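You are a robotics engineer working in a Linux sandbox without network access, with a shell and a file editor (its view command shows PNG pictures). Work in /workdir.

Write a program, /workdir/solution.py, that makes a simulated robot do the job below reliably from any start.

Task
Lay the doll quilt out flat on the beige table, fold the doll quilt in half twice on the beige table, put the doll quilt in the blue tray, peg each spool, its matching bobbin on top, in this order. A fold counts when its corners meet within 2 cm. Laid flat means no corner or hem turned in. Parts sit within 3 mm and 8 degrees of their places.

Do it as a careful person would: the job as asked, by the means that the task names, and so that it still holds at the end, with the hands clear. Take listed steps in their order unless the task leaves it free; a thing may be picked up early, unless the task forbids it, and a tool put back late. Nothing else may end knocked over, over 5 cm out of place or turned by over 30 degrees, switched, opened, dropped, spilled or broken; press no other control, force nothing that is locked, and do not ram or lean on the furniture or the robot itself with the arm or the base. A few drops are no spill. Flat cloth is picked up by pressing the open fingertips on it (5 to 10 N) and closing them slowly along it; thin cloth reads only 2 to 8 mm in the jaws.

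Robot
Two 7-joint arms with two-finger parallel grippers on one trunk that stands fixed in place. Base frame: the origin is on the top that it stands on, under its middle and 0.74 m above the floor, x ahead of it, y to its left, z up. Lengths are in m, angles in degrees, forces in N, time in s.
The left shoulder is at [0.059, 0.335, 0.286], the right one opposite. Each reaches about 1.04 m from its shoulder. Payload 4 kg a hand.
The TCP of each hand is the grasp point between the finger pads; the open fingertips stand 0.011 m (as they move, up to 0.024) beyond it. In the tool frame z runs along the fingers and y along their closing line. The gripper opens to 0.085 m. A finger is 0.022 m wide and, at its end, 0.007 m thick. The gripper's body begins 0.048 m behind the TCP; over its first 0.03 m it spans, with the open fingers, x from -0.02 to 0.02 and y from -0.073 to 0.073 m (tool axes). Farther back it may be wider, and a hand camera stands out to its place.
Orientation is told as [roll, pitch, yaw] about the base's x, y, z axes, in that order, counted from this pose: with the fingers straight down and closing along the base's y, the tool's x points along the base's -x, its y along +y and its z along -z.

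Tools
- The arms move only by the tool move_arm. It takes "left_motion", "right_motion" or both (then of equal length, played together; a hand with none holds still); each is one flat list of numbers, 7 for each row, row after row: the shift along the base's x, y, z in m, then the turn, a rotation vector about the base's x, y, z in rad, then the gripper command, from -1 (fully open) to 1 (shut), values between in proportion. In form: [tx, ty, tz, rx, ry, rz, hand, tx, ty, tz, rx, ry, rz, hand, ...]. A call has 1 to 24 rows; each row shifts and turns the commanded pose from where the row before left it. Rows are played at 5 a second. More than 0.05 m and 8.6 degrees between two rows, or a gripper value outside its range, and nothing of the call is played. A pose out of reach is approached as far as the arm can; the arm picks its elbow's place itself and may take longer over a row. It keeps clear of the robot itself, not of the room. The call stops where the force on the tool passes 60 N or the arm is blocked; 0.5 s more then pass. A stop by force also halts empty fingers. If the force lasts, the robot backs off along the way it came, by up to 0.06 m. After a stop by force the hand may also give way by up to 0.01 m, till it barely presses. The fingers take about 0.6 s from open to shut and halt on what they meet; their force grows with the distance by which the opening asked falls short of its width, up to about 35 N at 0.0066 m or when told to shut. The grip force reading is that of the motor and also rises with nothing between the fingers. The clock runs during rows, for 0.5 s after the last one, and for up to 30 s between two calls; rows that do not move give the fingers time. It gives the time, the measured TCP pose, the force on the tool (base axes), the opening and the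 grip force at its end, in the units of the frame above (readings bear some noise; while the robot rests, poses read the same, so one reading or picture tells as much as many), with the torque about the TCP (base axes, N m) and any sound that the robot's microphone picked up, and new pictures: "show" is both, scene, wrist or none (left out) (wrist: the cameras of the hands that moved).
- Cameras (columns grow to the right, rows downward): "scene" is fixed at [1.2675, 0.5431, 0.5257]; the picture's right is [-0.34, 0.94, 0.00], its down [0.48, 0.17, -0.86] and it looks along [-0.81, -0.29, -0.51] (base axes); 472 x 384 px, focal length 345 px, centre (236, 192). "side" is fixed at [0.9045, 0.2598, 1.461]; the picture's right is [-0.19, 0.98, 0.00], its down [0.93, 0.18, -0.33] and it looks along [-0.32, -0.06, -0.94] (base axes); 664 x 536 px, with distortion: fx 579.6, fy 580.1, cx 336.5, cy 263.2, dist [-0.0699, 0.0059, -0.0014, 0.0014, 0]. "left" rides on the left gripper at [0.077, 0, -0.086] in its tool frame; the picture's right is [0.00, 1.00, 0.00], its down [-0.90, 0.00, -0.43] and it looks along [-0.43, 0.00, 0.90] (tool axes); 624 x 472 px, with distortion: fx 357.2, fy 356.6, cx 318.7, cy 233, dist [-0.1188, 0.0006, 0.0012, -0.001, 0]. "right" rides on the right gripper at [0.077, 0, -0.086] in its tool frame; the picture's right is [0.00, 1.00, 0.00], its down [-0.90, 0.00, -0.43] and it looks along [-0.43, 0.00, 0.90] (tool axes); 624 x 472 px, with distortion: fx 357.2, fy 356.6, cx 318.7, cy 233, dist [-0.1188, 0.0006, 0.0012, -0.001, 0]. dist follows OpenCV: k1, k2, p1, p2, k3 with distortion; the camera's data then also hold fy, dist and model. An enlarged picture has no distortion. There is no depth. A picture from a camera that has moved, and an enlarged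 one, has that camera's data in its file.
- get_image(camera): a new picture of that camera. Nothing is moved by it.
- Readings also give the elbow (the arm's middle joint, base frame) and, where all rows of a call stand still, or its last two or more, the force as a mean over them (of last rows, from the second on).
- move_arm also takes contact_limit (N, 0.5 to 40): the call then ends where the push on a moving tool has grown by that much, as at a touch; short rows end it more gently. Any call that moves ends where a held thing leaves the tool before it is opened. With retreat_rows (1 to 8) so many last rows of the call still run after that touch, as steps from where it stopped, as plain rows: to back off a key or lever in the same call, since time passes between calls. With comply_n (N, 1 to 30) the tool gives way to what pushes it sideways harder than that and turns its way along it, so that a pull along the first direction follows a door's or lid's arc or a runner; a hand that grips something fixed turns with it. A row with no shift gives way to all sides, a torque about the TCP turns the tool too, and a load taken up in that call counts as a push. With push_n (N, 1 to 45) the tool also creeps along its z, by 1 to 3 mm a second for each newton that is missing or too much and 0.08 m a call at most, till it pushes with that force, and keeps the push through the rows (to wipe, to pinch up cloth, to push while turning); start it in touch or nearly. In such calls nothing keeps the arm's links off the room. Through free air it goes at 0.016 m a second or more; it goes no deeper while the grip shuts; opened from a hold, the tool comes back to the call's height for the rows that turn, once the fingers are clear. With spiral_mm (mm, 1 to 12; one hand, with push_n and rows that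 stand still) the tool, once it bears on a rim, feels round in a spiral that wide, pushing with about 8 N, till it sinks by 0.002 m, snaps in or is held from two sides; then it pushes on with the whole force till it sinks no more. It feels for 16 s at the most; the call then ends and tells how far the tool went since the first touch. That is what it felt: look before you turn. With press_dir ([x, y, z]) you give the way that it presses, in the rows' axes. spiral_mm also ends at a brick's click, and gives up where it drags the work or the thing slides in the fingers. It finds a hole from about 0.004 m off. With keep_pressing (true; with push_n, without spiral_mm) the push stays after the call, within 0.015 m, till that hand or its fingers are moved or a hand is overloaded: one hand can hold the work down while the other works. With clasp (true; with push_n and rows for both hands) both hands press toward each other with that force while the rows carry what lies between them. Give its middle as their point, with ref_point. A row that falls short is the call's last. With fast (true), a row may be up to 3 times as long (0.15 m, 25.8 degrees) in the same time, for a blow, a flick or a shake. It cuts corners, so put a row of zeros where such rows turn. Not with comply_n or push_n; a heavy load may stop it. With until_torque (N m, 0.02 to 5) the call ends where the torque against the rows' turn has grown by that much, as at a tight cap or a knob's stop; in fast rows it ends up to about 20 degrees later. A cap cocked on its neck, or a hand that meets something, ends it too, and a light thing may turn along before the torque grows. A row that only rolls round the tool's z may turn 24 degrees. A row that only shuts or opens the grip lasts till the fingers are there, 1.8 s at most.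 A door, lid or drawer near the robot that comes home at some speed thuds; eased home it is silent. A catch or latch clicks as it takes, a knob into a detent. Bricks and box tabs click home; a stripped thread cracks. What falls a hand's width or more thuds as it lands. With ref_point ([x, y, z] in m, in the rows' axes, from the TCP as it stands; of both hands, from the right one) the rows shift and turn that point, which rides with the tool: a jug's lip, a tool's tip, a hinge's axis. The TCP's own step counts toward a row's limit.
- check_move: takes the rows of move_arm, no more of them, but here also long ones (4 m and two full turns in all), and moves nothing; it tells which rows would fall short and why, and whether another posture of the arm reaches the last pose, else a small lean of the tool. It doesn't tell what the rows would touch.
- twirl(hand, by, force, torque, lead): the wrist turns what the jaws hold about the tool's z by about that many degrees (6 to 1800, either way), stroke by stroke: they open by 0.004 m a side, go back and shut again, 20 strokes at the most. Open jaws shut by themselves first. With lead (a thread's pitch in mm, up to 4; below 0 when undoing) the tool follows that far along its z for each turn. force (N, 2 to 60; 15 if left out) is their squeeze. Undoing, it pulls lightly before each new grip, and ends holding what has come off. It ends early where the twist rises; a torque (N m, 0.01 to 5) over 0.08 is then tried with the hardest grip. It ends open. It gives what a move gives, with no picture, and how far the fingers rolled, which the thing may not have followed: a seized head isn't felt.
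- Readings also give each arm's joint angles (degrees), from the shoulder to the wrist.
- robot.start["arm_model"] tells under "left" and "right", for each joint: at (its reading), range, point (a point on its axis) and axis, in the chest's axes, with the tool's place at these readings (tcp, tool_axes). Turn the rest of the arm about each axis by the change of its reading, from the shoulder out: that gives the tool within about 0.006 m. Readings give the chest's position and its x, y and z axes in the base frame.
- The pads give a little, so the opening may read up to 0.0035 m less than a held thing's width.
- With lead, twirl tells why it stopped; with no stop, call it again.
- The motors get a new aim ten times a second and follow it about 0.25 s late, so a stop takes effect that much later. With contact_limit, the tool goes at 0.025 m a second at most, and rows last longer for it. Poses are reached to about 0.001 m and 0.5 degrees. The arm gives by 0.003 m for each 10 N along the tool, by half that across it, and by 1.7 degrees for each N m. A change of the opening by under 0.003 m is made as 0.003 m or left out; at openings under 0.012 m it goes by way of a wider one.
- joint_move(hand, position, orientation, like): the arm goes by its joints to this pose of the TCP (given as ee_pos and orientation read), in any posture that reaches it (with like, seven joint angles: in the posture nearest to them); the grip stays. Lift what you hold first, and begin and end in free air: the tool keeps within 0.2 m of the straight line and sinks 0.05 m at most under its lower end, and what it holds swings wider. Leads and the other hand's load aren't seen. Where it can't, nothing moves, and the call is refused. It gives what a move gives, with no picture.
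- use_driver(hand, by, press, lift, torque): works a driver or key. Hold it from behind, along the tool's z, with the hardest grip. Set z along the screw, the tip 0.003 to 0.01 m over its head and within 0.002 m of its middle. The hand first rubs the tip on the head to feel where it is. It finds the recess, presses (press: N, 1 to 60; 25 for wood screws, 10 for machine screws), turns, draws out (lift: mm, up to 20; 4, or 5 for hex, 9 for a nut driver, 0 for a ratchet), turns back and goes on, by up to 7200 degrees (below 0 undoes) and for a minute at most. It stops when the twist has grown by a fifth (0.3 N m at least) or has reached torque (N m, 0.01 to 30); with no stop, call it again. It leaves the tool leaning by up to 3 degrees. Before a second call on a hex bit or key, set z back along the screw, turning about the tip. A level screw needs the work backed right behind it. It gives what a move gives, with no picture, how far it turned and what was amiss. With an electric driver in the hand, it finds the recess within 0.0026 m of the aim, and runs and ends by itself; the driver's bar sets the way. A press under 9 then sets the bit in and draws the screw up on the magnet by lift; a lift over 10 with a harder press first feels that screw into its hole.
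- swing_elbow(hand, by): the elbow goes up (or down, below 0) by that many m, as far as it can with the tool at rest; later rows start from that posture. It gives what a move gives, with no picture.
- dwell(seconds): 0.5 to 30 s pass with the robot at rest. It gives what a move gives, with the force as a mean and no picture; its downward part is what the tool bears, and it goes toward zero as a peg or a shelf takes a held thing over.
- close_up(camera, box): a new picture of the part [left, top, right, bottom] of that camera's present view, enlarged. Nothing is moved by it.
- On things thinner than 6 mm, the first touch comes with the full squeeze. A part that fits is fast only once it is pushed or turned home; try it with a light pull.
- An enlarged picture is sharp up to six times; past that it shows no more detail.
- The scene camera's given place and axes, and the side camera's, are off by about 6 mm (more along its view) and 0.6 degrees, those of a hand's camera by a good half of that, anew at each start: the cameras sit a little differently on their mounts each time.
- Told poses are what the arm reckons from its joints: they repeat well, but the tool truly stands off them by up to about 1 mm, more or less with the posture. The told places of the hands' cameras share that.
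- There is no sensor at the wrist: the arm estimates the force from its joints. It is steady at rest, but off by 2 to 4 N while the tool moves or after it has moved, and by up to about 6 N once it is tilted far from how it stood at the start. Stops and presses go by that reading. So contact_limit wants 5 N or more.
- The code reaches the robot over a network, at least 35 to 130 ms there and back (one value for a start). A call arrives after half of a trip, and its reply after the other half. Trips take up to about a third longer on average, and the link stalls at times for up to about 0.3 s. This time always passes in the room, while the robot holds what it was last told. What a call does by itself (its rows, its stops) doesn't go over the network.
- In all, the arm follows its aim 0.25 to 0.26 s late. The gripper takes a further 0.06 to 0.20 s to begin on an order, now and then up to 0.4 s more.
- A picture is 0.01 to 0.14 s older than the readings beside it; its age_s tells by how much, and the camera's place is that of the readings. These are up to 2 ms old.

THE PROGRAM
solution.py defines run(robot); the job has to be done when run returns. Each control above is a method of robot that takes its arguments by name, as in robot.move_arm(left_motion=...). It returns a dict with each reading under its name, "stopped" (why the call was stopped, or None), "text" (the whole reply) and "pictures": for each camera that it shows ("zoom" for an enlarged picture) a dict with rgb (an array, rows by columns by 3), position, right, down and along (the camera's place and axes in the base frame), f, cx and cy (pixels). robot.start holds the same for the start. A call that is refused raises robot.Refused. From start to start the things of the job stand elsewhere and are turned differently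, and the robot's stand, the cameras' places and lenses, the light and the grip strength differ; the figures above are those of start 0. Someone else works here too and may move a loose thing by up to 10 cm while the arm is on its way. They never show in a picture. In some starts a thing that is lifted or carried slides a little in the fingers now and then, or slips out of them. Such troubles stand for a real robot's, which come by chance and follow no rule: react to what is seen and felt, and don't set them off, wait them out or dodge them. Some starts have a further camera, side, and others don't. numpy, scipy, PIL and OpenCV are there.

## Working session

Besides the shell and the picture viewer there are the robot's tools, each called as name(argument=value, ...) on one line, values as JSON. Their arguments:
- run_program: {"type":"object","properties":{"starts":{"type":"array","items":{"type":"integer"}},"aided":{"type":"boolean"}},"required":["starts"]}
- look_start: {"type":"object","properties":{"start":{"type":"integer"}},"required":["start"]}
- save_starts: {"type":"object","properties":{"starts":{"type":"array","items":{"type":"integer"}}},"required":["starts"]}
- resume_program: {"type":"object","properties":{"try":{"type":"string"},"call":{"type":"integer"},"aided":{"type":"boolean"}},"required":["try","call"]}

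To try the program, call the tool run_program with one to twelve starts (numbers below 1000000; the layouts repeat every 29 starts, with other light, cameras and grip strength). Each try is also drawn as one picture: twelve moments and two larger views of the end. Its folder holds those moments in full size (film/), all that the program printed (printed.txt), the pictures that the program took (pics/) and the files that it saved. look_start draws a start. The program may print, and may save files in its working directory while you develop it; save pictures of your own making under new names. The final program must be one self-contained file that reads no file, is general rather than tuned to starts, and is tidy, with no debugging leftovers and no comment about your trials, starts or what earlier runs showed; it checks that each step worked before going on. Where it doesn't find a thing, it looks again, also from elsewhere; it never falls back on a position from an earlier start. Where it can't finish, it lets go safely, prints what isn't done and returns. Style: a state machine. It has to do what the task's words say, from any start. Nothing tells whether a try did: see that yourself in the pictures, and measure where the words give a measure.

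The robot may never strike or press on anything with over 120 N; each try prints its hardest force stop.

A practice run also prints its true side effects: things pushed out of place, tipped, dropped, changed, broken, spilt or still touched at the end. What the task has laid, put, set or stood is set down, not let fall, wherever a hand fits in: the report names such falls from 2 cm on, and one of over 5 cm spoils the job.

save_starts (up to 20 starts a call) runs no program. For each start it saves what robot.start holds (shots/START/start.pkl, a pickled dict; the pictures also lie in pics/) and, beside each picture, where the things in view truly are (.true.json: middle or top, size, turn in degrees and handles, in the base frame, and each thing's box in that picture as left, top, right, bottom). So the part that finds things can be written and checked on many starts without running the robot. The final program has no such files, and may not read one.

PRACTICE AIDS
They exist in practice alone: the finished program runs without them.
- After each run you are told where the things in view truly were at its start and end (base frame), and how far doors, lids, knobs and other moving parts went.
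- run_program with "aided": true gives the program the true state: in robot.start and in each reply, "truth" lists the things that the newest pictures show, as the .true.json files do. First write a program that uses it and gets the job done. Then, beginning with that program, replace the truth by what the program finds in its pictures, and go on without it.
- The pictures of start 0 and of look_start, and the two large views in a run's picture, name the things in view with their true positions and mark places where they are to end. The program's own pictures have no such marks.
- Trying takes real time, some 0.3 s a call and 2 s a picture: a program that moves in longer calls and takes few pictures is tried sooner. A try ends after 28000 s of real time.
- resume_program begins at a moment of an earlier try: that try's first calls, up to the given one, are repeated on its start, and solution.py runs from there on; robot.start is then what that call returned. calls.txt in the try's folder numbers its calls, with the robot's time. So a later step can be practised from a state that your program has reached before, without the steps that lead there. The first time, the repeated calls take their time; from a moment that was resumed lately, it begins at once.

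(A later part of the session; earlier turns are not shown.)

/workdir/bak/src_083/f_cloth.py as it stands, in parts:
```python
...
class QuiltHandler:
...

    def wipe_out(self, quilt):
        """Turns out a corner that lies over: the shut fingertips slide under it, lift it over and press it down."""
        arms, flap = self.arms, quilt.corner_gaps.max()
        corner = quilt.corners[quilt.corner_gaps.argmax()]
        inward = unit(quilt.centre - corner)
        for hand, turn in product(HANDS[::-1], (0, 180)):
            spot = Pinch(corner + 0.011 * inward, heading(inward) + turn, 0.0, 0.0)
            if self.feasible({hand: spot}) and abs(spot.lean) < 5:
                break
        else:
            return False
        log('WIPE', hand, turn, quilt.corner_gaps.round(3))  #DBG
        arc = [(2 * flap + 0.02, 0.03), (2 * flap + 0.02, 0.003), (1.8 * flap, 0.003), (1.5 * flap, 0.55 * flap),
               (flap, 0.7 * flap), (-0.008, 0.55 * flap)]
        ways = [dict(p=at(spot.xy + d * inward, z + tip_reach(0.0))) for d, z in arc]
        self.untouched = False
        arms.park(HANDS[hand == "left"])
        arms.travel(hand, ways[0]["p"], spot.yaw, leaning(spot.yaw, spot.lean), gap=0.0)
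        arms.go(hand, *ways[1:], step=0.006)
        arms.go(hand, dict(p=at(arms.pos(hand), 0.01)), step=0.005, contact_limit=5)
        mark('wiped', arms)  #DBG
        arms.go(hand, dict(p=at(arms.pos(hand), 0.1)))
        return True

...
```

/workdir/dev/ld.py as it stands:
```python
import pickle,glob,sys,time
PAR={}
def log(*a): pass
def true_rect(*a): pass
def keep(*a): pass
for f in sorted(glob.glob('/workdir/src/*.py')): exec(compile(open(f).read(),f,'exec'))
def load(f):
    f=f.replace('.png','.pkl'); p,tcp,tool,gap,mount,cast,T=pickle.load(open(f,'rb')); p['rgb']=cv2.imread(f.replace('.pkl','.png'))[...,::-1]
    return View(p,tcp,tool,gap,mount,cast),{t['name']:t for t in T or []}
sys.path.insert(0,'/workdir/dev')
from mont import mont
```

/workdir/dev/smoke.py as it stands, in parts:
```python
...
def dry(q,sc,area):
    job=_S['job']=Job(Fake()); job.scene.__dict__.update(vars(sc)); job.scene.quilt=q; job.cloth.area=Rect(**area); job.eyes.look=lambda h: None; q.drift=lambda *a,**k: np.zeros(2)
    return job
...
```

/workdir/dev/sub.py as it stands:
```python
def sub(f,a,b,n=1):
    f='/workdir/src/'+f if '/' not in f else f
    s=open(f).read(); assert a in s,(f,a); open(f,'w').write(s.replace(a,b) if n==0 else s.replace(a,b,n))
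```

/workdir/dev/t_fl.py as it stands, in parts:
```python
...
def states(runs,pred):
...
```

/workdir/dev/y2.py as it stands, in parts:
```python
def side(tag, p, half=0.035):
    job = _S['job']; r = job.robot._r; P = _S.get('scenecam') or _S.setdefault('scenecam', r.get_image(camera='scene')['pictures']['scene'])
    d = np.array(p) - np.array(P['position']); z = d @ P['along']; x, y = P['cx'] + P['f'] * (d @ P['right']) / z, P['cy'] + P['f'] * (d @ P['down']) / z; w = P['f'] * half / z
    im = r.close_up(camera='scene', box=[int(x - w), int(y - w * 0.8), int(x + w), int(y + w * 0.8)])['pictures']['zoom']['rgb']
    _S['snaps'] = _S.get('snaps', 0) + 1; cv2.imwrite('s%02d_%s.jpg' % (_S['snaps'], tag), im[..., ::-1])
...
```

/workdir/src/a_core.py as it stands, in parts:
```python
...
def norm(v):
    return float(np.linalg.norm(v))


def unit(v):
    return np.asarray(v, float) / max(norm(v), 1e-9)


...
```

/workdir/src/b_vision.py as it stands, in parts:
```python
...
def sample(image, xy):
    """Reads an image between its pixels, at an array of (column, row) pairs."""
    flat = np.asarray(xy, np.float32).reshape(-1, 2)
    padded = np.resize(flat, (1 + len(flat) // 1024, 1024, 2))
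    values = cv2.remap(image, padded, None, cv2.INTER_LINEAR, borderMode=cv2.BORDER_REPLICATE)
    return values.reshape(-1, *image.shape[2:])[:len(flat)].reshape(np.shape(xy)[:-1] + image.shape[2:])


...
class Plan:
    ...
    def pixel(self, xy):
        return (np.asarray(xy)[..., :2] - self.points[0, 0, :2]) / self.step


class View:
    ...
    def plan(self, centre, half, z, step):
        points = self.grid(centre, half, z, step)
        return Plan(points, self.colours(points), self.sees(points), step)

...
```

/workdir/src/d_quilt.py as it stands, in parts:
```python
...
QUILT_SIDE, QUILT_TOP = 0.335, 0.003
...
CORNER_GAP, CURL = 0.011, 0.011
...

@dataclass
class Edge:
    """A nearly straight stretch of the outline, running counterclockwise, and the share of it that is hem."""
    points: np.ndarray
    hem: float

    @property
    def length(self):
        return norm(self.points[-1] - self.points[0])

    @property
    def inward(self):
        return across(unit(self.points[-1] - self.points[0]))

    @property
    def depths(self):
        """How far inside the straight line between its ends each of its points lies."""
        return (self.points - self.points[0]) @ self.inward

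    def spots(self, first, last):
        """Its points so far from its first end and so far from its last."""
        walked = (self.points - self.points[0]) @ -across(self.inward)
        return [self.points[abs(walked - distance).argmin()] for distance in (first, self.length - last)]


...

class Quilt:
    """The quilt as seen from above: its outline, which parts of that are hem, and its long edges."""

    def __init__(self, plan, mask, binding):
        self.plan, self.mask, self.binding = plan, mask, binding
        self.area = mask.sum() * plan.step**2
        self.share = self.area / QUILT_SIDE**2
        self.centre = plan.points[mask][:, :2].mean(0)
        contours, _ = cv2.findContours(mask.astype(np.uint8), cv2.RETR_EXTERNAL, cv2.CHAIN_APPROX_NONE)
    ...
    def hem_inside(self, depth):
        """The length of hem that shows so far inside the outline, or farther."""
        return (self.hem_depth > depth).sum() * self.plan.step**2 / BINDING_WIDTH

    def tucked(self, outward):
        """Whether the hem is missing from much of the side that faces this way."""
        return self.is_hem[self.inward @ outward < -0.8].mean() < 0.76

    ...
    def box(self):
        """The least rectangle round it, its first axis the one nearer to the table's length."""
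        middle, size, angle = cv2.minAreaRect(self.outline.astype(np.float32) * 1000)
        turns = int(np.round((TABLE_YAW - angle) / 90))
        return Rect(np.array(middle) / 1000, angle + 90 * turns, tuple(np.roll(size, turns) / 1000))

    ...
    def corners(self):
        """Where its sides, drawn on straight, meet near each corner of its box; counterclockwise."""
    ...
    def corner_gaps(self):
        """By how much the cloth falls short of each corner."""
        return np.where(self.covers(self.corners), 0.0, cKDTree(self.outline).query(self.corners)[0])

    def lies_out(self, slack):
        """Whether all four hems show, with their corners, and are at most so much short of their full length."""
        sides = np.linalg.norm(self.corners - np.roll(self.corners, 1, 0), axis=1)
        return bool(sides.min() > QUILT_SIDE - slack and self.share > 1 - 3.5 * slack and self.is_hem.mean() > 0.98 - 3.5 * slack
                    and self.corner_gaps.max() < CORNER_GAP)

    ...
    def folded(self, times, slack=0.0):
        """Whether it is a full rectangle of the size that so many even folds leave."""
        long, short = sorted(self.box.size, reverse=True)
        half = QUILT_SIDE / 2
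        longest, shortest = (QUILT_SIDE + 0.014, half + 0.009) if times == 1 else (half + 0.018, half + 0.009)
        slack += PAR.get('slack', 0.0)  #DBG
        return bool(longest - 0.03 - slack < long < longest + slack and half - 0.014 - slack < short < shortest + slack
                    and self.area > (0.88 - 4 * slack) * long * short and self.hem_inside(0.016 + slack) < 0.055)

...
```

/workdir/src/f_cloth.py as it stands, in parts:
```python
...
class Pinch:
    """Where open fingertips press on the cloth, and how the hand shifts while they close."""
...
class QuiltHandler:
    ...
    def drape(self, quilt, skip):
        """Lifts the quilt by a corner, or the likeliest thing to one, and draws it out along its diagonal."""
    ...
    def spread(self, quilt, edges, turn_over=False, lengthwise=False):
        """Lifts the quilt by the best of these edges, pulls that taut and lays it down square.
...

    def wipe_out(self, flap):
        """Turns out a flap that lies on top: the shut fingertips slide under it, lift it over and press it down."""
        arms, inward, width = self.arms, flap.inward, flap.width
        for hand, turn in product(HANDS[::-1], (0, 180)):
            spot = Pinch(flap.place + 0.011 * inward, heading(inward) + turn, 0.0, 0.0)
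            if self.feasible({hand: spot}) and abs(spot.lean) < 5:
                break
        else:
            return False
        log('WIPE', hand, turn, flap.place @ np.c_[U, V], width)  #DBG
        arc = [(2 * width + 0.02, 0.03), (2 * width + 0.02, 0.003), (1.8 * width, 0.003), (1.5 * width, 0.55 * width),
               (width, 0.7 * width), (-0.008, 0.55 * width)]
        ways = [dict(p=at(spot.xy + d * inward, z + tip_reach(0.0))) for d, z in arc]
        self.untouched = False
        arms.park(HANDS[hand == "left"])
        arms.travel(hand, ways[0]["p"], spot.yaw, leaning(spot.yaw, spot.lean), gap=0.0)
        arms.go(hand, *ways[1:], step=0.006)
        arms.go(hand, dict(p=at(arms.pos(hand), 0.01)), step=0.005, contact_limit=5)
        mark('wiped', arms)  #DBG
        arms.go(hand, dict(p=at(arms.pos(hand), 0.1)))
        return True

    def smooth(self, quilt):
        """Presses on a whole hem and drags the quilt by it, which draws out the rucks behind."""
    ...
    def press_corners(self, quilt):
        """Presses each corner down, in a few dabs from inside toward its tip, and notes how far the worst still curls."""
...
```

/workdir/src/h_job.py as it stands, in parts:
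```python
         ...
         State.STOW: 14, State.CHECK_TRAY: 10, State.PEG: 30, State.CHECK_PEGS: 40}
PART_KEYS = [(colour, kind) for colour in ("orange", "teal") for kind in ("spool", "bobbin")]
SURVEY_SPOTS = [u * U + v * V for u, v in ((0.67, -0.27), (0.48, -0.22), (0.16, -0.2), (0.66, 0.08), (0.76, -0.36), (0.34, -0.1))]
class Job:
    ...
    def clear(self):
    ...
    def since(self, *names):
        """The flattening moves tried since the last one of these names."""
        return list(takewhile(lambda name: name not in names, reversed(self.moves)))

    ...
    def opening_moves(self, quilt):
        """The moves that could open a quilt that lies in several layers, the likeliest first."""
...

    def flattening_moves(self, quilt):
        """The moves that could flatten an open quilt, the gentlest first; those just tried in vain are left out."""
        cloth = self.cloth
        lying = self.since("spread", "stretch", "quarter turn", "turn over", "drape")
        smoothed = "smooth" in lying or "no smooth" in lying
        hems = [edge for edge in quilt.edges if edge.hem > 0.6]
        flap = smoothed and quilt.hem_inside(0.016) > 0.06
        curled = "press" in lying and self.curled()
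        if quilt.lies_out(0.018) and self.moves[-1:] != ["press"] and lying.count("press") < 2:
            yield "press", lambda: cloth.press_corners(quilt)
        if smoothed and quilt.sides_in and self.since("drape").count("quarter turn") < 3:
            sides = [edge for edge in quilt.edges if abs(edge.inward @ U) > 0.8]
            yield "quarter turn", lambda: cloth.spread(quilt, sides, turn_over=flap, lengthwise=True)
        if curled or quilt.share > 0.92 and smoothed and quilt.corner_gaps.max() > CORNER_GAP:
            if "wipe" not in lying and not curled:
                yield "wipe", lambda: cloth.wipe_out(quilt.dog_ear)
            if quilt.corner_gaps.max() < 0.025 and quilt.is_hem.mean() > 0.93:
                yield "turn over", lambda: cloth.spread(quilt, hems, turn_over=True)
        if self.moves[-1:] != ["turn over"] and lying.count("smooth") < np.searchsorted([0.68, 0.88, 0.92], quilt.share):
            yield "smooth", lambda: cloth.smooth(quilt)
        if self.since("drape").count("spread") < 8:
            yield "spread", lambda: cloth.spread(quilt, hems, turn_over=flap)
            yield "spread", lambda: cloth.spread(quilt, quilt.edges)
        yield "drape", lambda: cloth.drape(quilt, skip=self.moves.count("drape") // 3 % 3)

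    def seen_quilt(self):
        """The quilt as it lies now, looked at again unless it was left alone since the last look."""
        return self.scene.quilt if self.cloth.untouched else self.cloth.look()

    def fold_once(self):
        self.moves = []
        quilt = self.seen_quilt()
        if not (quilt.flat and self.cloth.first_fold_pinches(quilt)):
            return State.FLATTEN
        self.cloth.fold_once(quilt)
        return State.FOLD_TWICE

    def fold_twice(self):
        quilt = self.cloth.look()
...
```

```bash
cd /workdir && cp -r src bak/src_085 && cat > /tmp/e.py <<'EOF'
exec(open('dev/sub.py').read())
import re
Q='src/d_quilt.py'; F='src/f_cloth.py'; H='src/h_job.py'
s=open(Q).read()
a=s.index('@dataclass\nclass Flap'); b=s.index('class Quilt:'); s=s[:a]+s[b:]
a=s.index('    @property\n    def flap(self)'); b=s.index('    @property\n    def box(self)')
s=s[:a]+'''    @property
    def dog_ear(self):
        """The corner that the cloth falls shortest of, the direction from there inward, and by how much."""
        corner = self.corners[self.corner_gaps.argmax()]
        return corner, unit(self.centre - corner), self.corner_gaps.max()

    @property
    def dog_ear_shows(self):
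        """Whether that corner stands up or lies on top, rather than under."""
        corner, inward, gap = self.dog_ear
        line = corner + np.arange(0, 2 * gap + 0.01, 0.001)[:, None] * inward
        return (sample(self.binding.astype(np.float32), self.plan.pixel(line)) > 0.5).sum() > 2

'''+s[b:]
open(Q,'w').write(s)
sub(Q,'''        return self.is_hem[self.inward @ outward < -0.8].mean() < 0.76''','''        side = self.is_hem[self.inward @ outward < -0.8]
        return side.sum() < 0.76 * len(side)''')
sub(Q,'self.is_hem.mean() > 0.98 - 3.5 * slack\n','self.is_hem.mean() > 0.965\n')
sub(Q,'(QUILT_SIDE + 0.014, half + 0.009) if times == 1','(QUILT_SIDE + 0.0078, half + 0.009) if times == 1')
sub(F,'''    def wipe_out(self, flap):
        """Turns out a flap that lies on top: the shut fingertips slide under it, lift it over and press it down."""
        arms, inward, width = self.arms, flap.inward, flap.width
''','''    def wipe_out(self, quilt):
        """Turns out a corner that stands up: the shut fingertips slide under it, lift it over and press it down."""
        arms, (corner, inward, width) = self.arms, quilt.dog_ear
''')
sub(F,'Pinch(flap.place + 0.011','Pinch(corner + 0.011')
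sub(F,"flap.place @ np.c_[U, V]","corner @ np.c_[U, V]")
s=open(H).read()
a=s.index('    def flattening_moves'); b=s.index('    def seen_quilt')
s=s[:a]+'''    def flattening_moves(self, quilt):
        """The moves that could flatten an open quilt, the gentlest first; those just tried in vain are left out.

        A hem that is turned in comes out as it trails over the table. One that is creased under
        too tightly for that springs open once the quilt is turned over.
        """
        cloth, lying, lifts = self.cloth, self.since(*LIFTS, "drape"), [name for name in self.since("drape") if name in LIFTS]
        smoothed = "smooth" in lying or "no smooth" in lying
        hems = [edge for edge in quilt.edges if edge.hem > 0.6]
        flap = smoothed and quilt.hem_inside(0.016) > 0.06
        curled = "press" in lying and self.curled()

        def turn_over(trailing):
            ends = [edge for edge in hems if abs(edge.inward @ V) > 0.8 and edge.inward @ trailing > 0]
            return cloth.spread(quilt, ends, turn_over=True) or cloth.spread(quilt, hems, turn_over=True)

        if quilt.lies_out(0.018) and self.moves[-1:] != ["press"] and lying.count("press") < 2:
            yield "press", lambda: cloth.press_corners(quilt)
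        if smoothed and quilt.sides_in and lifts.count("quarter turn") < 6:
            sides = [edge for edge in quilt.edges if abs(edge.inward @ U) > 0.8]
            first = not flap and "quarter turn" not in lifts
            yield "quarter turn", lambda: cloth.spread(quilt, sides, turn_over=flap, lengthwise=first)
            yield "quarter turn", lambda: cloth.spread(quilt, sides, turn_over=flap, lengthwise=not first)
        if smoothed and not flap and quilt.share > 0.87 and quilt.tucked(-cloth.drawn):
            yield "turn over", lambda: turn_over(-cloth.drawn)
        if curled or quilt.share > 0.92 and smoothed and quilt.corner_gaps.max() > CORNER_GAP:
            if "wipe" not in lying and not curled and quilt.dog_ear_shows:
                yield "wipe", lambda: cloth.wipe_out(quilt)
            if quilt.is_hem.mean() > 0.88 and not flap:
                yield "turn over", lambda: turn_over(-quilt.dog_ear[1])
        if self.moves[-1:] != ["turn over"] and lying.count("smooth") < np.searchsorted([0.68, 0.88, 0.92], quilt.share):
            yield "smooth", lambda: cloth.smooth(quilt)
        if len(lifts) < 14:
            yield "spread", lambda: cloth.spread(quilt, hems, turn_over=flap)
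            yield "spread", lambda: cloth.spread(quilt, quilt.edges)
        yield "drape", lambda: cloth.drape(quilt, skip=self.moves.count("drape") // 3 % 3)

'''+s[b:]
s=s.replace('PART_KEYS = [','LIFTS = ("spread", "stretch", "quarter turn", "turn over")\nPART_KEYS = [')
open(H,'w').write(s)
EOF
python3 /tmp/e.py && cat /tmp/d.py && cat dev/r_all.py && cat dev/smoke.py && cat src/b_vision.py | grep -n "enlarge\|last_hand"
```

```text
import sys; sys.argv=['x']
exec(open('/workdir/dev/smoke.py').read().split("if __name__=='__main__':\n    if len")[0])
def log(*a):
    if a[0] in('TUG','SPREAD'): print('   ',*a)
seen=set()
for k,(name,st,q,T,nxt,sc,area) in enumerate(states(['082_start%d'%s for s in (54,58,60,62,66)]+['083_start%d'%s for s in (72,79,81,99,94)],lambda st,a: st=='FLATTEN')):
    if q.share<.6 or name.split('/')[0].split()[0][:11] in seen: continue
    seen.add(name[:11]); print(name, round(q.share,2), q.is_hem[abs(q.inward @ U) > 0.8].mean().round(2))
    for v in 'TR':
        PAR['v']=v; job=dry(q,sc,area); job.moves=['tow','spread']; job.cloth.drawn=V
        for nm,mv in job.flattening_moves(q):
            job.moves.append(nm)
            if mv(): print('  ',v,nm); break
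            job.moves[-1]='no '+nm
    print('     ', [(round(e.length,3), round(float(e.hem),2), (e.inward@np.c_[U,V]).round(2).tolist(), bool(job.cloth.edge_pinches(e,.012,.009,0.0))) for e in q.edges if e.inward@U>.8 or e.inward@V>.8])

def run(robot):
    TRIES.update({State.FLATTEN: 22, State.FOLD_ONCE: 2, State.FOLD_TWICE: 3, State.STOW: 3, State.PEG: 8, State.CHECK_PEGS: 8})
    PAR.update(slack=0.012, noredo=1)
    go(robot)
# offline dry run of every flattening move on stored quilt states, with a fake robot that just follows
exec(open('/workdir/dev/t_fl.py').read().split("if __name__")[0])
import traceback, collections
class Fake:
    class Refused(Exception): pass
    def __init__(s):
        s.p={'left':np.array([.45,.55,.28]),'right':np.array([.5,-.33,.24])}; s.R={h:Rotation.from_euler('z',225,degrees=True) for h in HANDS}; s.g={h:.0853 for h in HANDS}; s.start=s.reply(); s.rows=0
    def reply(s):
        r=dict(stopped=None,text='',time_s=0)
        for h in HANDS:
            y=s.R[h].as_euler('xyz',degrees=True)
            r.update({h+'_ee_pos':s.p[h].tolist(),h+'_orientation':y.tolist(),h+'_finger_gap':s.g[h],h+'_ft_force':[0,0,0],h+'_elbow':[.2,.2,.6],
              h+'_joint angles':[0,20,0,80,0,60,wrap(attitude(s.R[h].as_matrix()@tool_axes(0.))[0]-easy_yaw(h,s.p[h]))*(-1 if h=='left' else 1)]})
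        return r
    def move_arm(s,**k):
        n={len(k[h+'_motion']) for h in HANDS if h+'_motion' in k}; assert len(n)==1 and 0<n.pop()<=168
        for h in HANDS:
            for r in np.reshape(k.get(h+'_motion',[]),(-1,7)):
                assert norm(r[:3])<=.05 and norm(r[3:6])<=np.radians(8.6) and abs(r[6])<=1,r
                if 'contact_limit' in k and (r[2]<0 and s.p[h][2]<.024): continue
                s.p[h]=s.p[h]+r[:3]; s.R[h]=Rotation.from_rotvec(r[3:6])*s.R[h]; s.g[h]=max(.002,(1-r[6])/2*FULL_GAP)
        r=s.reply()
        if 'contact_limit' in k: r['stopped']='touch'
        return r
_S=dict(t=0)
def mark(*a): pass
def qtruth(): return ''
def show(q): pass
def dry(q,sc,area):
    job=_S['job']=Job(Fake()); job.scene.__dict__.update(vars(sc)); job.scene.quilt=q; job.cloth.area=Rect(**area); job.eyes.look=lambda h: None; q.drift=lambda *a,**k: np.zeros(2)
    return job
def corner_gap(*a): return 0.0
if __name__=='__main__':
    if len(sys.argv)>2 and sys.argv[2]!='-': exec(open('/workdir/dev/%s.py'%sys.argv[2]).read().replace('go(robot)','pass')); start_no=lambda: 57; run(None)
    C=collections.Counter()
    for k,(name,st,q,T,nxt,sc,area) in enumerate(states(sys.argv[1].split(','),lambda st,a: st=='FLATTEN')):
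        for hist in ([],['tow'],['drape'],['spread','smooth'],['spread','smooth','press','wipe']):
            job=dry(q,sc,area); job.moves=list(hist); job.cloth.curl=.02
            try:
                for nm,mv in (job.opening_moves(q) if q.share<.6 else job.flattening_moves(q)):
                    job.moves.append(nm)
                    if mv(): C[nm]+=1; break
                    job.moves[-1]='no '+nm
            except Mishap as e: C[str(e)]+=1
            except Exception: print(name,hist,traceback.format_exc()[-500:]); C['CRASH']+=1
    print(C)
192:        self.last = self.last_hand = None
205:        self.last, self.last_hand = view, hand
208:    def enlarge(self, point, half):
209:        """An enlarged part of the last picture, so far round a point."""
213:        picture = self.arms.robot.close_up(camera=self.last_hand, box=box.ravel().tolist())["pictures"]["zoom"]
```

```bash
cd /workdir && cat dev/t_fl.py | head -50; cat > /tmp/d.py <<'EOF'
import sys; sys.argv=['x']
exec(open('/workdir/dev/smoke.py').read().split("if __name__=='__main__':\n    if len")[0])
out=[]
def log(*a):
    if a[0] in('SPREAD',): out.append(' '.join(map(str,a[1:])))
for k,(name,st,q,T,nxt,sc,area) in enumerate(states(['083_start%d'%s for s in (72,79,81,99)]+['082_start%d'%s for s in (54,60)],lambda st,a: st=='FLATTEN')):
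    if q.share<.8: continue
    res=[]
    for hist in (['spread','smooth'],['quarter turn','smooth','smooth']):
        job=dry(q,sc,area); job.moves=['tow']+hist; job.cloth.drawn=-V if '79' in name[:11] else V; out.clear()
        for nm,mv in job.flattening_moves(q):
            job.moves.append(nm)
            if mv(): res.append(nm+' '+' '.join(out)); break
            job.moves[-1]='no '+nm
    print(name, round(q.share,2), 'gap %.3f'%q.corner_gaps.max(), q.dog_ear_shows, '|', res[0][:30], '|', res[1])
EOF
timeout 500 python3 /tmp/d.py
```

```text
exec(open('/workdir/dev/ld.py').read())
import re,os
def states(runs,pred):
    for run in runs:
      for d in sorted(glob.glob('/workdir/runs/%s'%(run if '_' in run else run+'_start*'))):
        L=open(d+'/log.txt').read().split('\n'); pics=[]; st=None; calls=0
        for i,l in enumerate(L):
            m=re.search(r'== (\S+).*?calls (\d+)',l)
            if m: st=m.group(1); calls=int(m.group(2)); pics=[]
            m=re.search(r'pic (v\S+)',l)
            if m and 'zoom' not in m.group(1): pics.append(m.group(1))
            m=re.search(r'quilt area (\S+)',l)
            if m and pred(st,float(m.group(1))):
                name,mounts,cast,rects,parts,pegged,area,grip=pickle.load(open(d+'/state_%03d.pkl'%calls,'rb'))
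                sc=Scene()
                for k,v in rects.items(): setattr(sc,k,v and Rect(**v))
                views=[load(d+'/'+p+'.png') for p in (pics[1:] if st=='STOW' else pics)]; T=views[-1][1]; views=[v[0] for v in views]
                q=find_quilt(views,np.array(T['doll quilt']['centre'][:2]),sc)
                nxt=[re.search(r'pair (\d+)',x) for x in L[i+1:] if 'quilt area' in x][:1]
                yield d.split('/')[-1]+'/'+pics[-1][1:4],st,q,T['doll quilt'],(nxt[0] and int(nxt[0].group(1)) if nxt else None),sc,area
if __name__=='__main__':
  for name,st,q,T,nxt,sc,area in states(sys.argv[1:],lambda st,a: a>0.92):
    lab,n=ndimage.label(~q.is_hem); run=np.bincount(lab)[1:].max()*2 if n else 0
    C=q.corners; sides=np.linalg.norm(C-np.roll(C,1,0),axis=1)
    dev=[cv2.pointPolygonTest((C*1000).astype(np.float32),tuple(map(float,p*1000)),True) for p in q.outline]
    print(name,'%.3f'%q.share,'F' if q.flat else '-','run %3d'%run,'sides',(sides*1000).round().astype(int),'gaps',(q.corner_gaps*1000).round().astype(int),'wave %.0f %.0f'%(min(dev),max(dev)),'z',[int(c[2]*1000) for c in T['own_corners']],'next',nxt if q.flat else '')
083_start72/016 0.87 gap 0.002 False | quarter turn 0.331 1.0 lw  qua | quarter turn 0.331 1.0 lw  quarter turn [(0.561, -0.093, 0), (0.568, -0.349, 12)]
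083_start72/019 0.87 gap 0.007 False | quarter turn 0.327 1.0 lw  qua | quarter turn 0.305 0.12   quarter turn [(0.551, -0.044, -1), (0.522, -0.248, 21)]
083_start72/022 0.89 gap 0.007 False | quarter turn 0.325 1.0 lw  qua | quarter turn 0.325 1.0 lw  quarter turn [(0.284, -0.099, 0), (0.274, -0.348, 0)]
083_start72/025 0.93 gap 0.034 False | turn over 0.329 1.0  over turn | turn over 0.329 1.0  over turn over [(0.559, -0.325, 0), (0.278, -0.314, 0)]
083_start72/028 0.98 gap 0.024 False | turn over 0.333 1.0  over turn | turn over 0.333 1.0  over turn over [(0.567, -0.361, 0), (0.281, -0.364, 0)]
083_start72/029 0.95 gap 0.031 False | quarter turn 0.328 1.0 lw  qua | quarter turn 0.328 1.0   quarter turn [(0.347, -0.032, 8), (0.345, -0.312, 0)]
083_start72/038 0.9 gap 0.032 False | quarter turn 0.308 0.41 lw  qu | quarter turn 0.308 0.41   quarter turn [(0.337, -0.141, 0), (0.311, -0.374, 0)]
083_start72/041 0.93 gap 0.028 False | quarter turn 0.316 0.36 lw  qu | quarter turn 0.316 0.36 lw  quarter turn [(0.287, -0.062, -12), (0.265, -0.303, 0)]
083_start72/042 0.93 gap 0.029 False | quarter turn 0.317 0.72 lw  qu | quarter turn 0.317 0.72   quarter turn [(0.362, -0.09, 0), (0.34, -0.359, 0)]
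083_start72/045 0.96 gap 0.026 False | quarter turn 0.32 0.71 lw  qua | quarter turn 0.32 0.71   quarter turn [(0.343, -0.078, 0), (0.323, -0.325, 0)]
083_start72/048 0.81 gap 0.007 True | spread 0.331 0.93   spread [(0 | spread 0.331 0.93   spread [(0.566, -0.308, 0), (0.282, -0.296, 0)]
083_start72/052 0.81 gap 0.007 True | spread 0.327 0.92   spread [(0 | spread 0.327 0.92   spread [(0.545, -0.225, 0), (0.267, -0.205, 0)]
083_start72/056 0.97 gap 0.020 False | turn over 0.325 1.0  over turn | turn over 0.325 1.0  over turn over [(0.558, -0.021, 0), (0.281, -0.021, 0)]
083_start72/059 0.99 gap 0.021 False | turn over 0.325 1.0  over turn | turn over 0.325 1.0  over turn over [(0.571, -0.054, 0), (0.293, -0.056, 0)]
083_start72/060 0.99 gap 0.020 False | turn over 0.325 1.0  over turn | turn over 0.325 1.0  over turn over [(0.57, -0.055, 0), (0.292, -0.056, 0)]
083_start72/066 0.87 gap 0.013 False | spread 0.318 1.0   spread [(0. | spread 0.318 1.0   spread [(0.547, -0.088, 0), (0.277, -0.088, 0)]
083_start79/020 0.85 gap 0.005 True | quarter turn 0.316 1.0 lw  qua | quarter turn 0.316 1.0 lw  quarter turn [(0.561, -0.028, 0), (0.567, -0.267, 12)]
083_start79/023 0.87 gap 0.001 True | quarter turn 0.331 1.0 lw  qua | quarter turn 0.331 1.0 lw  quarter turn [(0.575, -0.093, 0), (0.577, -0.349, 14)]
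083_start79/026 0.91 gap 0.007 True | turn over 0.311 1.0  over turn | turn over 0.311 1.0  over turn over [(0.572, -0.302, 0), (0.309, -0.299, 0)]
083_start79/029 0.93 gap 0.006 True | turn over 0.327 1.0  over turn | turn over 0.327 1.0  over turn over [(0.578, -0.343, 0), (0.299, -0.346, 0)]
083_start79/033 0.93 gap 0.005 True | turn over 0.33 1.0  over turn  | turn over 0.33 1.0  over turn over [(0.566, -0.39, 0), (0.283, -0.39, 0)]
083_start79/042 0.81 gap 0.007 False | spread 0.329 1.0   spread [(0. | spread 0.329 1.0   spread [(0.567, -0.264, 0), (0.286, -0.242, 0)]
083_start79/045 0.92 gap 0.003 True | turn over 0.333 1.0  over turn | turn over 0.333 1.0  over turn over [(0.584, -0.344, 0), (0.298, -0.343, 0)]
083_start79/048 0.92 gap 0.003 True | turn over 0.334 1.0  over turn | turn over 0.334 1.0  over turn over [(0.58, -0.385, 0), (0.294, -0.385, 0)]
083_start79/060 0.96 gap 0.019 False | turn over 0.324 1.0  over turn | turn over 0.324 1.0  over turn over [(0.576, -0.298, 0), (0.301, -0.303, 0)]
083_start79/061 0.96 gap 0.018 False | turn over 0.323 1.0  over turn | turn over 0.323 1.0  over turn over [(0.576, -0.299, 0), (0.301, -0.303, 0)]
083_start79/067 0.86 gap 0.016 True | spread 0.306 0.93   spread [(0 | spread 0.306 0.93   spread [(0.558, -0.059, 0), (0.299, -0.046, 0)]
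083_start79/070 0.97 gap 0.014 False | turn over 0.322 1.0  over turn | turn over 0.322 1.0  over turn over [(0.571, -0.092, 0), (0.296, -0.084, 0)]
083_start79/071 0.97 gap 0.009 True | press  | press 
083_start79/080 0.98 gap 0.007 True | press  | press 
083_start81/016 0.87 gap 0.003 True | quarter turn 0.331 1.0 lw  qua | quarter turn 0.331 1.0 lw  quarter turn [(0.579, -0.096, 0), (0.581, -0.352, 16)]
083_start81/026 0.86 gap 0.015 True | quarter turn 0.317 1.0 lw  qua | quarter turn 0.317 1.0 lw  quarter turn [(0.284, -0.039, 26), (0.301, -0.279, 0)]
083_start81/029 0.84 gap 0.010 True | quarter turn 0.307 0.14 lw  qu | quarter turn 0.307 0.14 lw  quarter turn [(0.575, -0.039, 0), (0.582, -0.271, 14)]
083_start81/032 0.88 gap 0.005 True | quarter turn 0.323 1.0 lw  qua | quarter turn 0.323 1.0 lw  quarter turn [(0.297, -0.105, 0), (0.293, -0.352, 0)]
083_start81/035 0.85 gap 0.028 False | quarter turn 0.319 0.06 lw  qu | quarter turn 0.319 0.06 lw  quarter turn [(0.56, -0.07, 0), (0.566, -0.314, 12)]
083_start81/038 0.87 gap 0.027 False | quarter turn 0.317 0.07 lw  qu | quarter turn 0.317 0.07 lw  quarter turn [(0.578, 0.003, 0), (0.589, -0.237, 16)]
083_start81/044 0.86 gap 0.006 True | quarter turn 0.313 0.07 lw  qu | quarter turn 0.313 0.07 lw  quarter turn [(0.582, -0.001, 0), (0.587, -0.24, 16)]
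083_start81/051 0.88 gap 0.004 True | quarter turn 0.328 1.0 lw  qua | quarter turn 0.328 1.0 lw  quarter turn [(0.299, -0.096, 0), (0.283, -0.349, 0)]
083_start81/057 0.86 gap 0.019 True | quarter turn 0.328 1.0 lw  qua | quarter turn 0.328 1.0 lw  quarter turn [(0.29, -0.048, -24), (0.301, -0.273, 0)]
083_start81/064 0.88 gap 0.004 True | quarter turn 0.328 1.0 lw  qua | quarter turn 0.328 1.0 lw  quarter turn [(0.302, -0.095, 0), (0.282, -0.346, 0)]
083_start81/067 0.89 gap 0.004 True | quarter turn 0.328 1.0 lw  qua | quarter turn 0.328 1.0 lw  quarter turn [(0.286, -0.051, -22), (0.285, -0.304, 0)]
083_start81/073 0.88 gap 0.006 True | quarter turn 0.329 1.0 lw  qua | quarter turn 0.329 1.0 lw  quarter turn [(0.289, -0.026, -30), (0.298, -0.279, 0)]
083_start99/013 0.91 gap 0.013 True | quarter turn 0.331 0.98 lw  qu | quarter turn 0.331 0.98 lw  quarter turn [(0.577, -0.101, 0), (0.585, -0.356, 16)]
083_start99/016 0.9 gap 0.020 True | smooth  | spread 0.275 1.0   spread [(0.537, -0.299, 0), (0.31, -0.293, 0)]
083_start99/019 0.95 gap 0.014 True | wipe  | wipe 
083_start99/020 0.96 gap 0.006 True | press  | press 
083_start99/029 0.96 gap 0.006 True | press  | press 
083_start99/033 0.98 gap 0.006 True | press  | press 
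083_start99/042 0.98 gap 0.006 True | press  | press 
082_start54/018 0.86 gap 0.007 True | quarter turn 0.324 1.0 lw  qua | quarter turn 0.324 1.0 lw  quarter turn [(0.558, -0.096, 0), (0.573, -0.345, 14)]
082_start54/021 0.93 gap 0.007 True | smooth  | smooth 
082_start54/024 0.95 gap 0.010 True | smooth  | smooth 
082_start54/027 0.97 gap 0.005 True | press  | press 
082_start54/036 0.97 gap 0.004 True | press  | press 
082_start60/016 0.85 gap 0.014 False | quarter turn 0.331 1.0 lw  qua | quarter turn 0.331 1.0 lw  quarter turn [(0.562, -0.095, 0), (0.574, -0.35, 14)]
082_start60/019 0.94 gap 0.024 False | turn over 0.329 1.0  over turn | turn over 0.329 1.0  over turn over [(0.565, -0.031, 0), (0.282, -0.029, 0)]
082_start60/022 0.97 gap 0.019 False | turn over 0.326 1.0  over turn | turn over 0.326 1.0  over turn over [(0.567, -0.071, 0), (0.288, -0.069, 0)]
082_start60/023 0.96 gap 0.013 False | turn over 0.329 1.0  over turn | turn over 0.329 1.0  over turn over [(0.56, -0.078, 0), (0.277, -0.08, 0)]
082_start60/030 0.97 gap 0.007 True | press  | press 
082_start60/040 0.98 gap 0.006 True | press  | press 
```

```bash
cd /workdir && cat > /tmp/ct.py <<'EOF'
import sys; sys.argv=['x']
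exec(open('/workdir/dev/t_fl.py').read().split("if __name__")[0])
import itertools
for name,st,q,T,nxt,sc,area in states(['%03d'%r for r in range(74,84)],lambda st,a: st in('CHECK_TRAY',)):
    C=np.array(T['own_corners']); D=np.linalg.norm(C[:,None]-C[None],axis=-1); D2=np.linalg.norm(C[:,None,:2]-C[None,:,:2],axis=-1)
    l,s=sorted(q.box.size,reverse=True)
    print(name,st,'%.0f x %.0f fill %.3f hem_in %.3f'%(l*1000,s*1000,q.area/l/s,q.hem_inside(0.018)),'all %.0f flat %.0f'%(D.max()*1000,D2.max()*1000),[q.folded(2,slack=x) for x in (0,0.002,0.005)])
EOF
timeout 550 python3 /tmp/ct.py
```

```text
075_start42/076 CHECK_TRAY 179 x 176 fill 0.960 hem_in 0.000 all 12 flat 12 [True, True, True]
075_start43/052 CHECK_TRAY 174 x 167 fill 0.948 hem_in 0.000 all 14 flat 14 [True, True, True]
075_start45/051 CHECK_TRAY 181 x 173 fill 0.869 hem_in 0.100 all 150 flat 149 [False, False, False]
075_start46/079 CHECK_TRAY 186 x 169 fill 0.810 hem_in 0.131 all 22 flat 19 [False, False, False]
075_start47/045 CHECK_TRAY 193 x 166 fill 0.813 hem_in 0.134 all 66 flat 66 [False, False, False]
075_start49/065 CHECK_TRAY 176 x 173 fill 0.971 hem_in 0.000 all 11 flat 10 [True, True, True]
075_start51/071 CHECK_TRAY 198 x 169 fill 0.859 hem_in 0.161 all 53 flat 53 [False, False, False]
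082_start54/048 CHECK_TRAY 175 x 173 fill 0.917 hem_in 0.000 all 14 flat 14 [True, True, True]
082_start56/071 CHECK_TRAY 175 x 174 fill 0.980 hem_in 0.000 all 11 flat 11 [True, True, True]
082_start58/068 CHECK_TRAY 175 x 172 fill 0.968 hem_in 0.018 all 22 flat 17 [True, True, True]
082_start59/034 CHECK_TRAY 175 x 173 fill 0.973 hem_in 0.000 all 11 flat 11 [True, True, True]
082_start60/052 CHECK_TRAY 173 x 170 fill 0.977 hem_in 0.000 all 8 flat 8 [True, True, True]
082_start62/046 CHECK_TRAY 178 x 170 fill 0.957 hem_in 0.000 all 20 flat 20 [True, True, True]
082_start63/040 CHECK_TRAY 174 x 174 fill 0.982 hem_in 0.000 all 13 flat 10 [True, True, True]
082_start66/049 CHECK_TRAY 177 x 173 fill 0.951 hem_in 0.000 all 12 flat 12 [True, True, True]
082_start69/036 CHECK_TRAY 175 x 174 fill 0.962 hem_in 0.000 all 14 flat 14 [True, True, True]
083_start53/111 CHECK_TRAY 176 x 172 fill 0.980 hem_in 0.000 all 9 flat 5 [True, True, True]
083_start71/034 CHECK_TRAY 173 x 169 fill 0.975 hem_in 0.000 all 11 flat 11 [True, True, True]
083_start73/042 CHECK_TRAY 174 x 172 fill 0.973 hem_in 0.000 all 11 flat 11 [True, True, True]
083_start78/038 CHECK_TRAY 181 x 179 fill 0.931 hem_in 0.225 all 25 flat 25 [False, False, False]
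083_start79/092 CHECK_TRAY 178 x 168 fill 0.885 hem_in 0.118 all 48 flat 45 [False, False, False]
083_start90/036 CHECK_TRAY 174 x 170 fill 0.909 hem_in 0.000 all 12 flat 11 [True, True, True]
083_start94/097 CHECK_TRAY 175 x 172 fill 0.969 hem_in 0.000 all 7 flat 6 [True, True, True]
083_start96/040 CHECK_TRAY 175 x 173 fill 0.978 hem_in 0.000 all 13 flat 13 [True, True, True]
083_start99/054 CHECK_TRAY 176 x 166 fill 0.907 hem_in 0.000 all 12 flat 12 [True, True, True]
```

```bash
cd /workdir && cat > /tmp/d2.py <<'EOF'
import sys; sys.argv=['x']
exec(open('/workdir/dev/smoke.py').read().split("if __name__=='__main__':\n    if len")[0])
out=[]
def log(*a):
    if a[0] in('SPREAD','DRAPE'): out.append(' '.join(map(str,a)))
for k,(name,st,q,T,nxt,sc,area) in enumerate(states(['083','082'],lambda st,a: st=='CHECK_TRAY')):
    job=dry(q,sc,area); job.moves=[]; out.clear()
    try:
        for nm,mv in job.opening_moves(q):
            job.moves.append(nm)
            if mv(): break
            job.moves[-1]='no '+nm
    except Mishap as e: out.append(str(e))
    print(name, (sc.tray.centre@np.c_[U,V]).round(3), sc.tray.size, job.moves, out)
EOF
timeout 500 python3 /tmp/d2.py; cat src/e_scene.py
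```

```text
083_start53/111 [ 0.039 -0.244] (0.245, 0.245) ['drape'] ['DRAPE 0 -0.007 -0.305']
083_start71/034 [ 0.044 -0.249] (0.245, 0.245) ['drape'] ['DRAPE 0 -0.025 -0.285']
083_start73/042 [ 0.023 -0.239] (0.245, 0.245) ['drape'] ['DRAPE 0 -0.03 -0.295']
083_start78/038 [ 0.06  -0.241] (0.245, 0.245) ['drape'] ['DRAPE 0 0.136 -0.192']
083_start79/092 [ 0.091 -0.301] (0.245, 0.245) ['drape'] ['DRAPE 0 0.063 -0.373']
083_start90/036 [ 0.09  -0.289] (0.245, 0.245) ['drape'] ['DRAPE 0 0.039 -0.35']
083_start94/097 [ 0.094 -0.243] (0.245, 0.245) ['drape'] ['DRAPE 0 0.071 -0.323']
083_start96/040 [ 0.056 -0.241] (0.245, 0.245) ['drape'] ['DRAPE 0 0.045 -0.325']
083_start99/054 [ 0.064 -0.234] (0.245, 0.245) ['drape'] ['DRAPE 0 -0.007 -0.265']
082_start54/048 [ 0.064 -0.239] (0.245, 0.245) ['drape'] ['DRAPE 0 0.013 -0.282']
082_start56/071 [ 0.085 -0.285] (0.245, 0.245) ['drape'] ['DRAPE 0 0.032 -0.34']
082_start58/068 [ 0.066 -0.302] (0.245, 0.245) ['drape'] ['DRAPE 0 0.01 -0.344']
082_start59/034 [ 0.023 -0.293] (0.245, 0.245) ['drape'] ['DRAPE 0 -0.029 -0.338']
082_start60/052 [ 0.052 -0.28 ] (0.245, 0.245) ['drape'] ['DRAPE 0 0.144 -0.261']
082_start62/046 [ 0.046 -0.271] (0.245, 0.245) ['drape'] ['DRAPE 0 -0.006 -0.315']
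082_start63/040 [ 0.08  -0.299] (0.245, 0.245) ['drape'] ['DRAPE 0 0.038 -0.358']
082_start66/049 [ 0.059 -0.263] (0.245, 0.245) ['drape'] ['DRAPE 0 0.004 -0.299']
082_start69/036 [ 0.076 -0.261] (0.245, 0.245) ['drape'] ['DRAPE 0 0.128 -0.18']


# ---------------------------------------------------------------------------- the scene

class Scene:
    """Where things were last seen."""

    def __init__(self):
        self.tray = self.stand = self.board = self.quilt = None
        self.parts = {}
        self.pegged = {}
        self.seen_from = {}

    def note_furniture(self, view):
        """Takes over the places that a view shows, where things have moved or it shows them better."""
        for name, find in (("tray", find_tray), ("stand", find_stand), ("board", find_board)):
            old, new = getattr(self, name), find(view)
            if new is None:
                continue
            distance = norm(view.origin - at(new.centre, 0.0))
            if old is not None:
                new.angle = old.angle + (new.angle - old.angle + 90) % 180 - 90
            if old is None or distance < self.seen_from[name] + 0.02 or norm(new.centre - old.centre) > 0.015:
                log(name, new.centre.round(4), new.angle, true_rect(dict(tray='blue tray', stand='peg stand', board='')[name]))  #DBG
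                setattr(self, name, new)
                self.seen_from[name] = distance

    def shows_things(self, view, points, rgb):
        """Which of these points on the table have the stand, the board or the tray before them."""
        covered = np.zeros(len(points), bool)
        for rect, top in ((self.stand, STAND_TOP), (self.board, BOARD_TOP), (self.tray, TRAY_RIM)):
            if rect is not None:
                raised = view.origin + (points - view.origin) * (1 - top / view.origin[2])
                within = np.minimum(rect.distance(points), rect.distance(raised)) < 0.01
                if rect is self.tray:
                    blue, hue = within & tray_blue(rgb), hsv(rgb)[0]
                    if blue.any():
                        blue &= hue < np.percentile(hue[blue], 30) + PATCH_HUE_GAP
                    within &= blue | (rect.distance(raised) > -0.012)
                covered |= within
        return covered

    def obstacles(self, without=None, cloth=True):
        """Points on everything that a hand has to keep clear of."""
        points = [part.body() for key, part in self.parts.items() if key != without]
        if self.tray is not None:
            points.append([at(xy, z) for xy in self.tray.rim(0.006) for z in (TRAY_RIM, TRAY_RIM / 2)])
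        if self.board is not None:
            rim = Rect(self.board.centre, self.board.angle, np.add(BOARD_SIZE, 0.012))
            points.append([at(xy, BOARD_TOP - 0.002) for xy in rim.grid(0.006)])
        if self.stand is not None:
            points.append([at(xy, STAND_TOP) for xy in self.stand.grid(0.006)])
            for index, xy in enumerate(peg_places(self.stand)):
                points.append([at(xy, z) for z in np.arange(PEG_TOP + 0.004, 0, -0.005)])
                if index in self.pegged.values():
                    points.append(Part("spool", None, at(xy, PEG_TOP - 0.006)).body())
        if cloth and self.quilt is not None:
            points.append([at(xy, 0.015) for xy in self.quilt.outline[::3]])
        return np.vstack([np.zeros((0, 3))] + [np.reshape(p, (-1, 3)) for p in points])

    def work_area(self):
        """A free square of the quilt's size on the table, as near as may be to where both hands reach best."""
        best = (SHOULDER["left"][:2] + SHOULDER["right"][:2]) / 2 + 0.38 * U - 0.14 * V
        fixed = np.vstack([rect.rim(0.01) for rect in (self.tray, self.stand, self.board) if rect is not None])

        def cost(area):
            room = Rect(area.centre, area.angle, (QUILT_SIDE, QUILT_SIDE + 0.06)).distance(fixed).min()
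            return norm(area.centre - best) + 0.003 * abs(area.angle - TABLE_YAW) - 2 * min(room, 0.035) - 6 * min(room, 0.01)

        return min((Rect(best + u * U + v * V, TABLE_YAW + turn, (QUILT_SIDE, QUILT_SIDE))
                    for u in np.arange(-0.06, 0.081, 0.005) for v in np.arange(-0.04, 0.161, 0.02)
                    for turn in (0, -10, 10, -20, 20)), key=cost)
```

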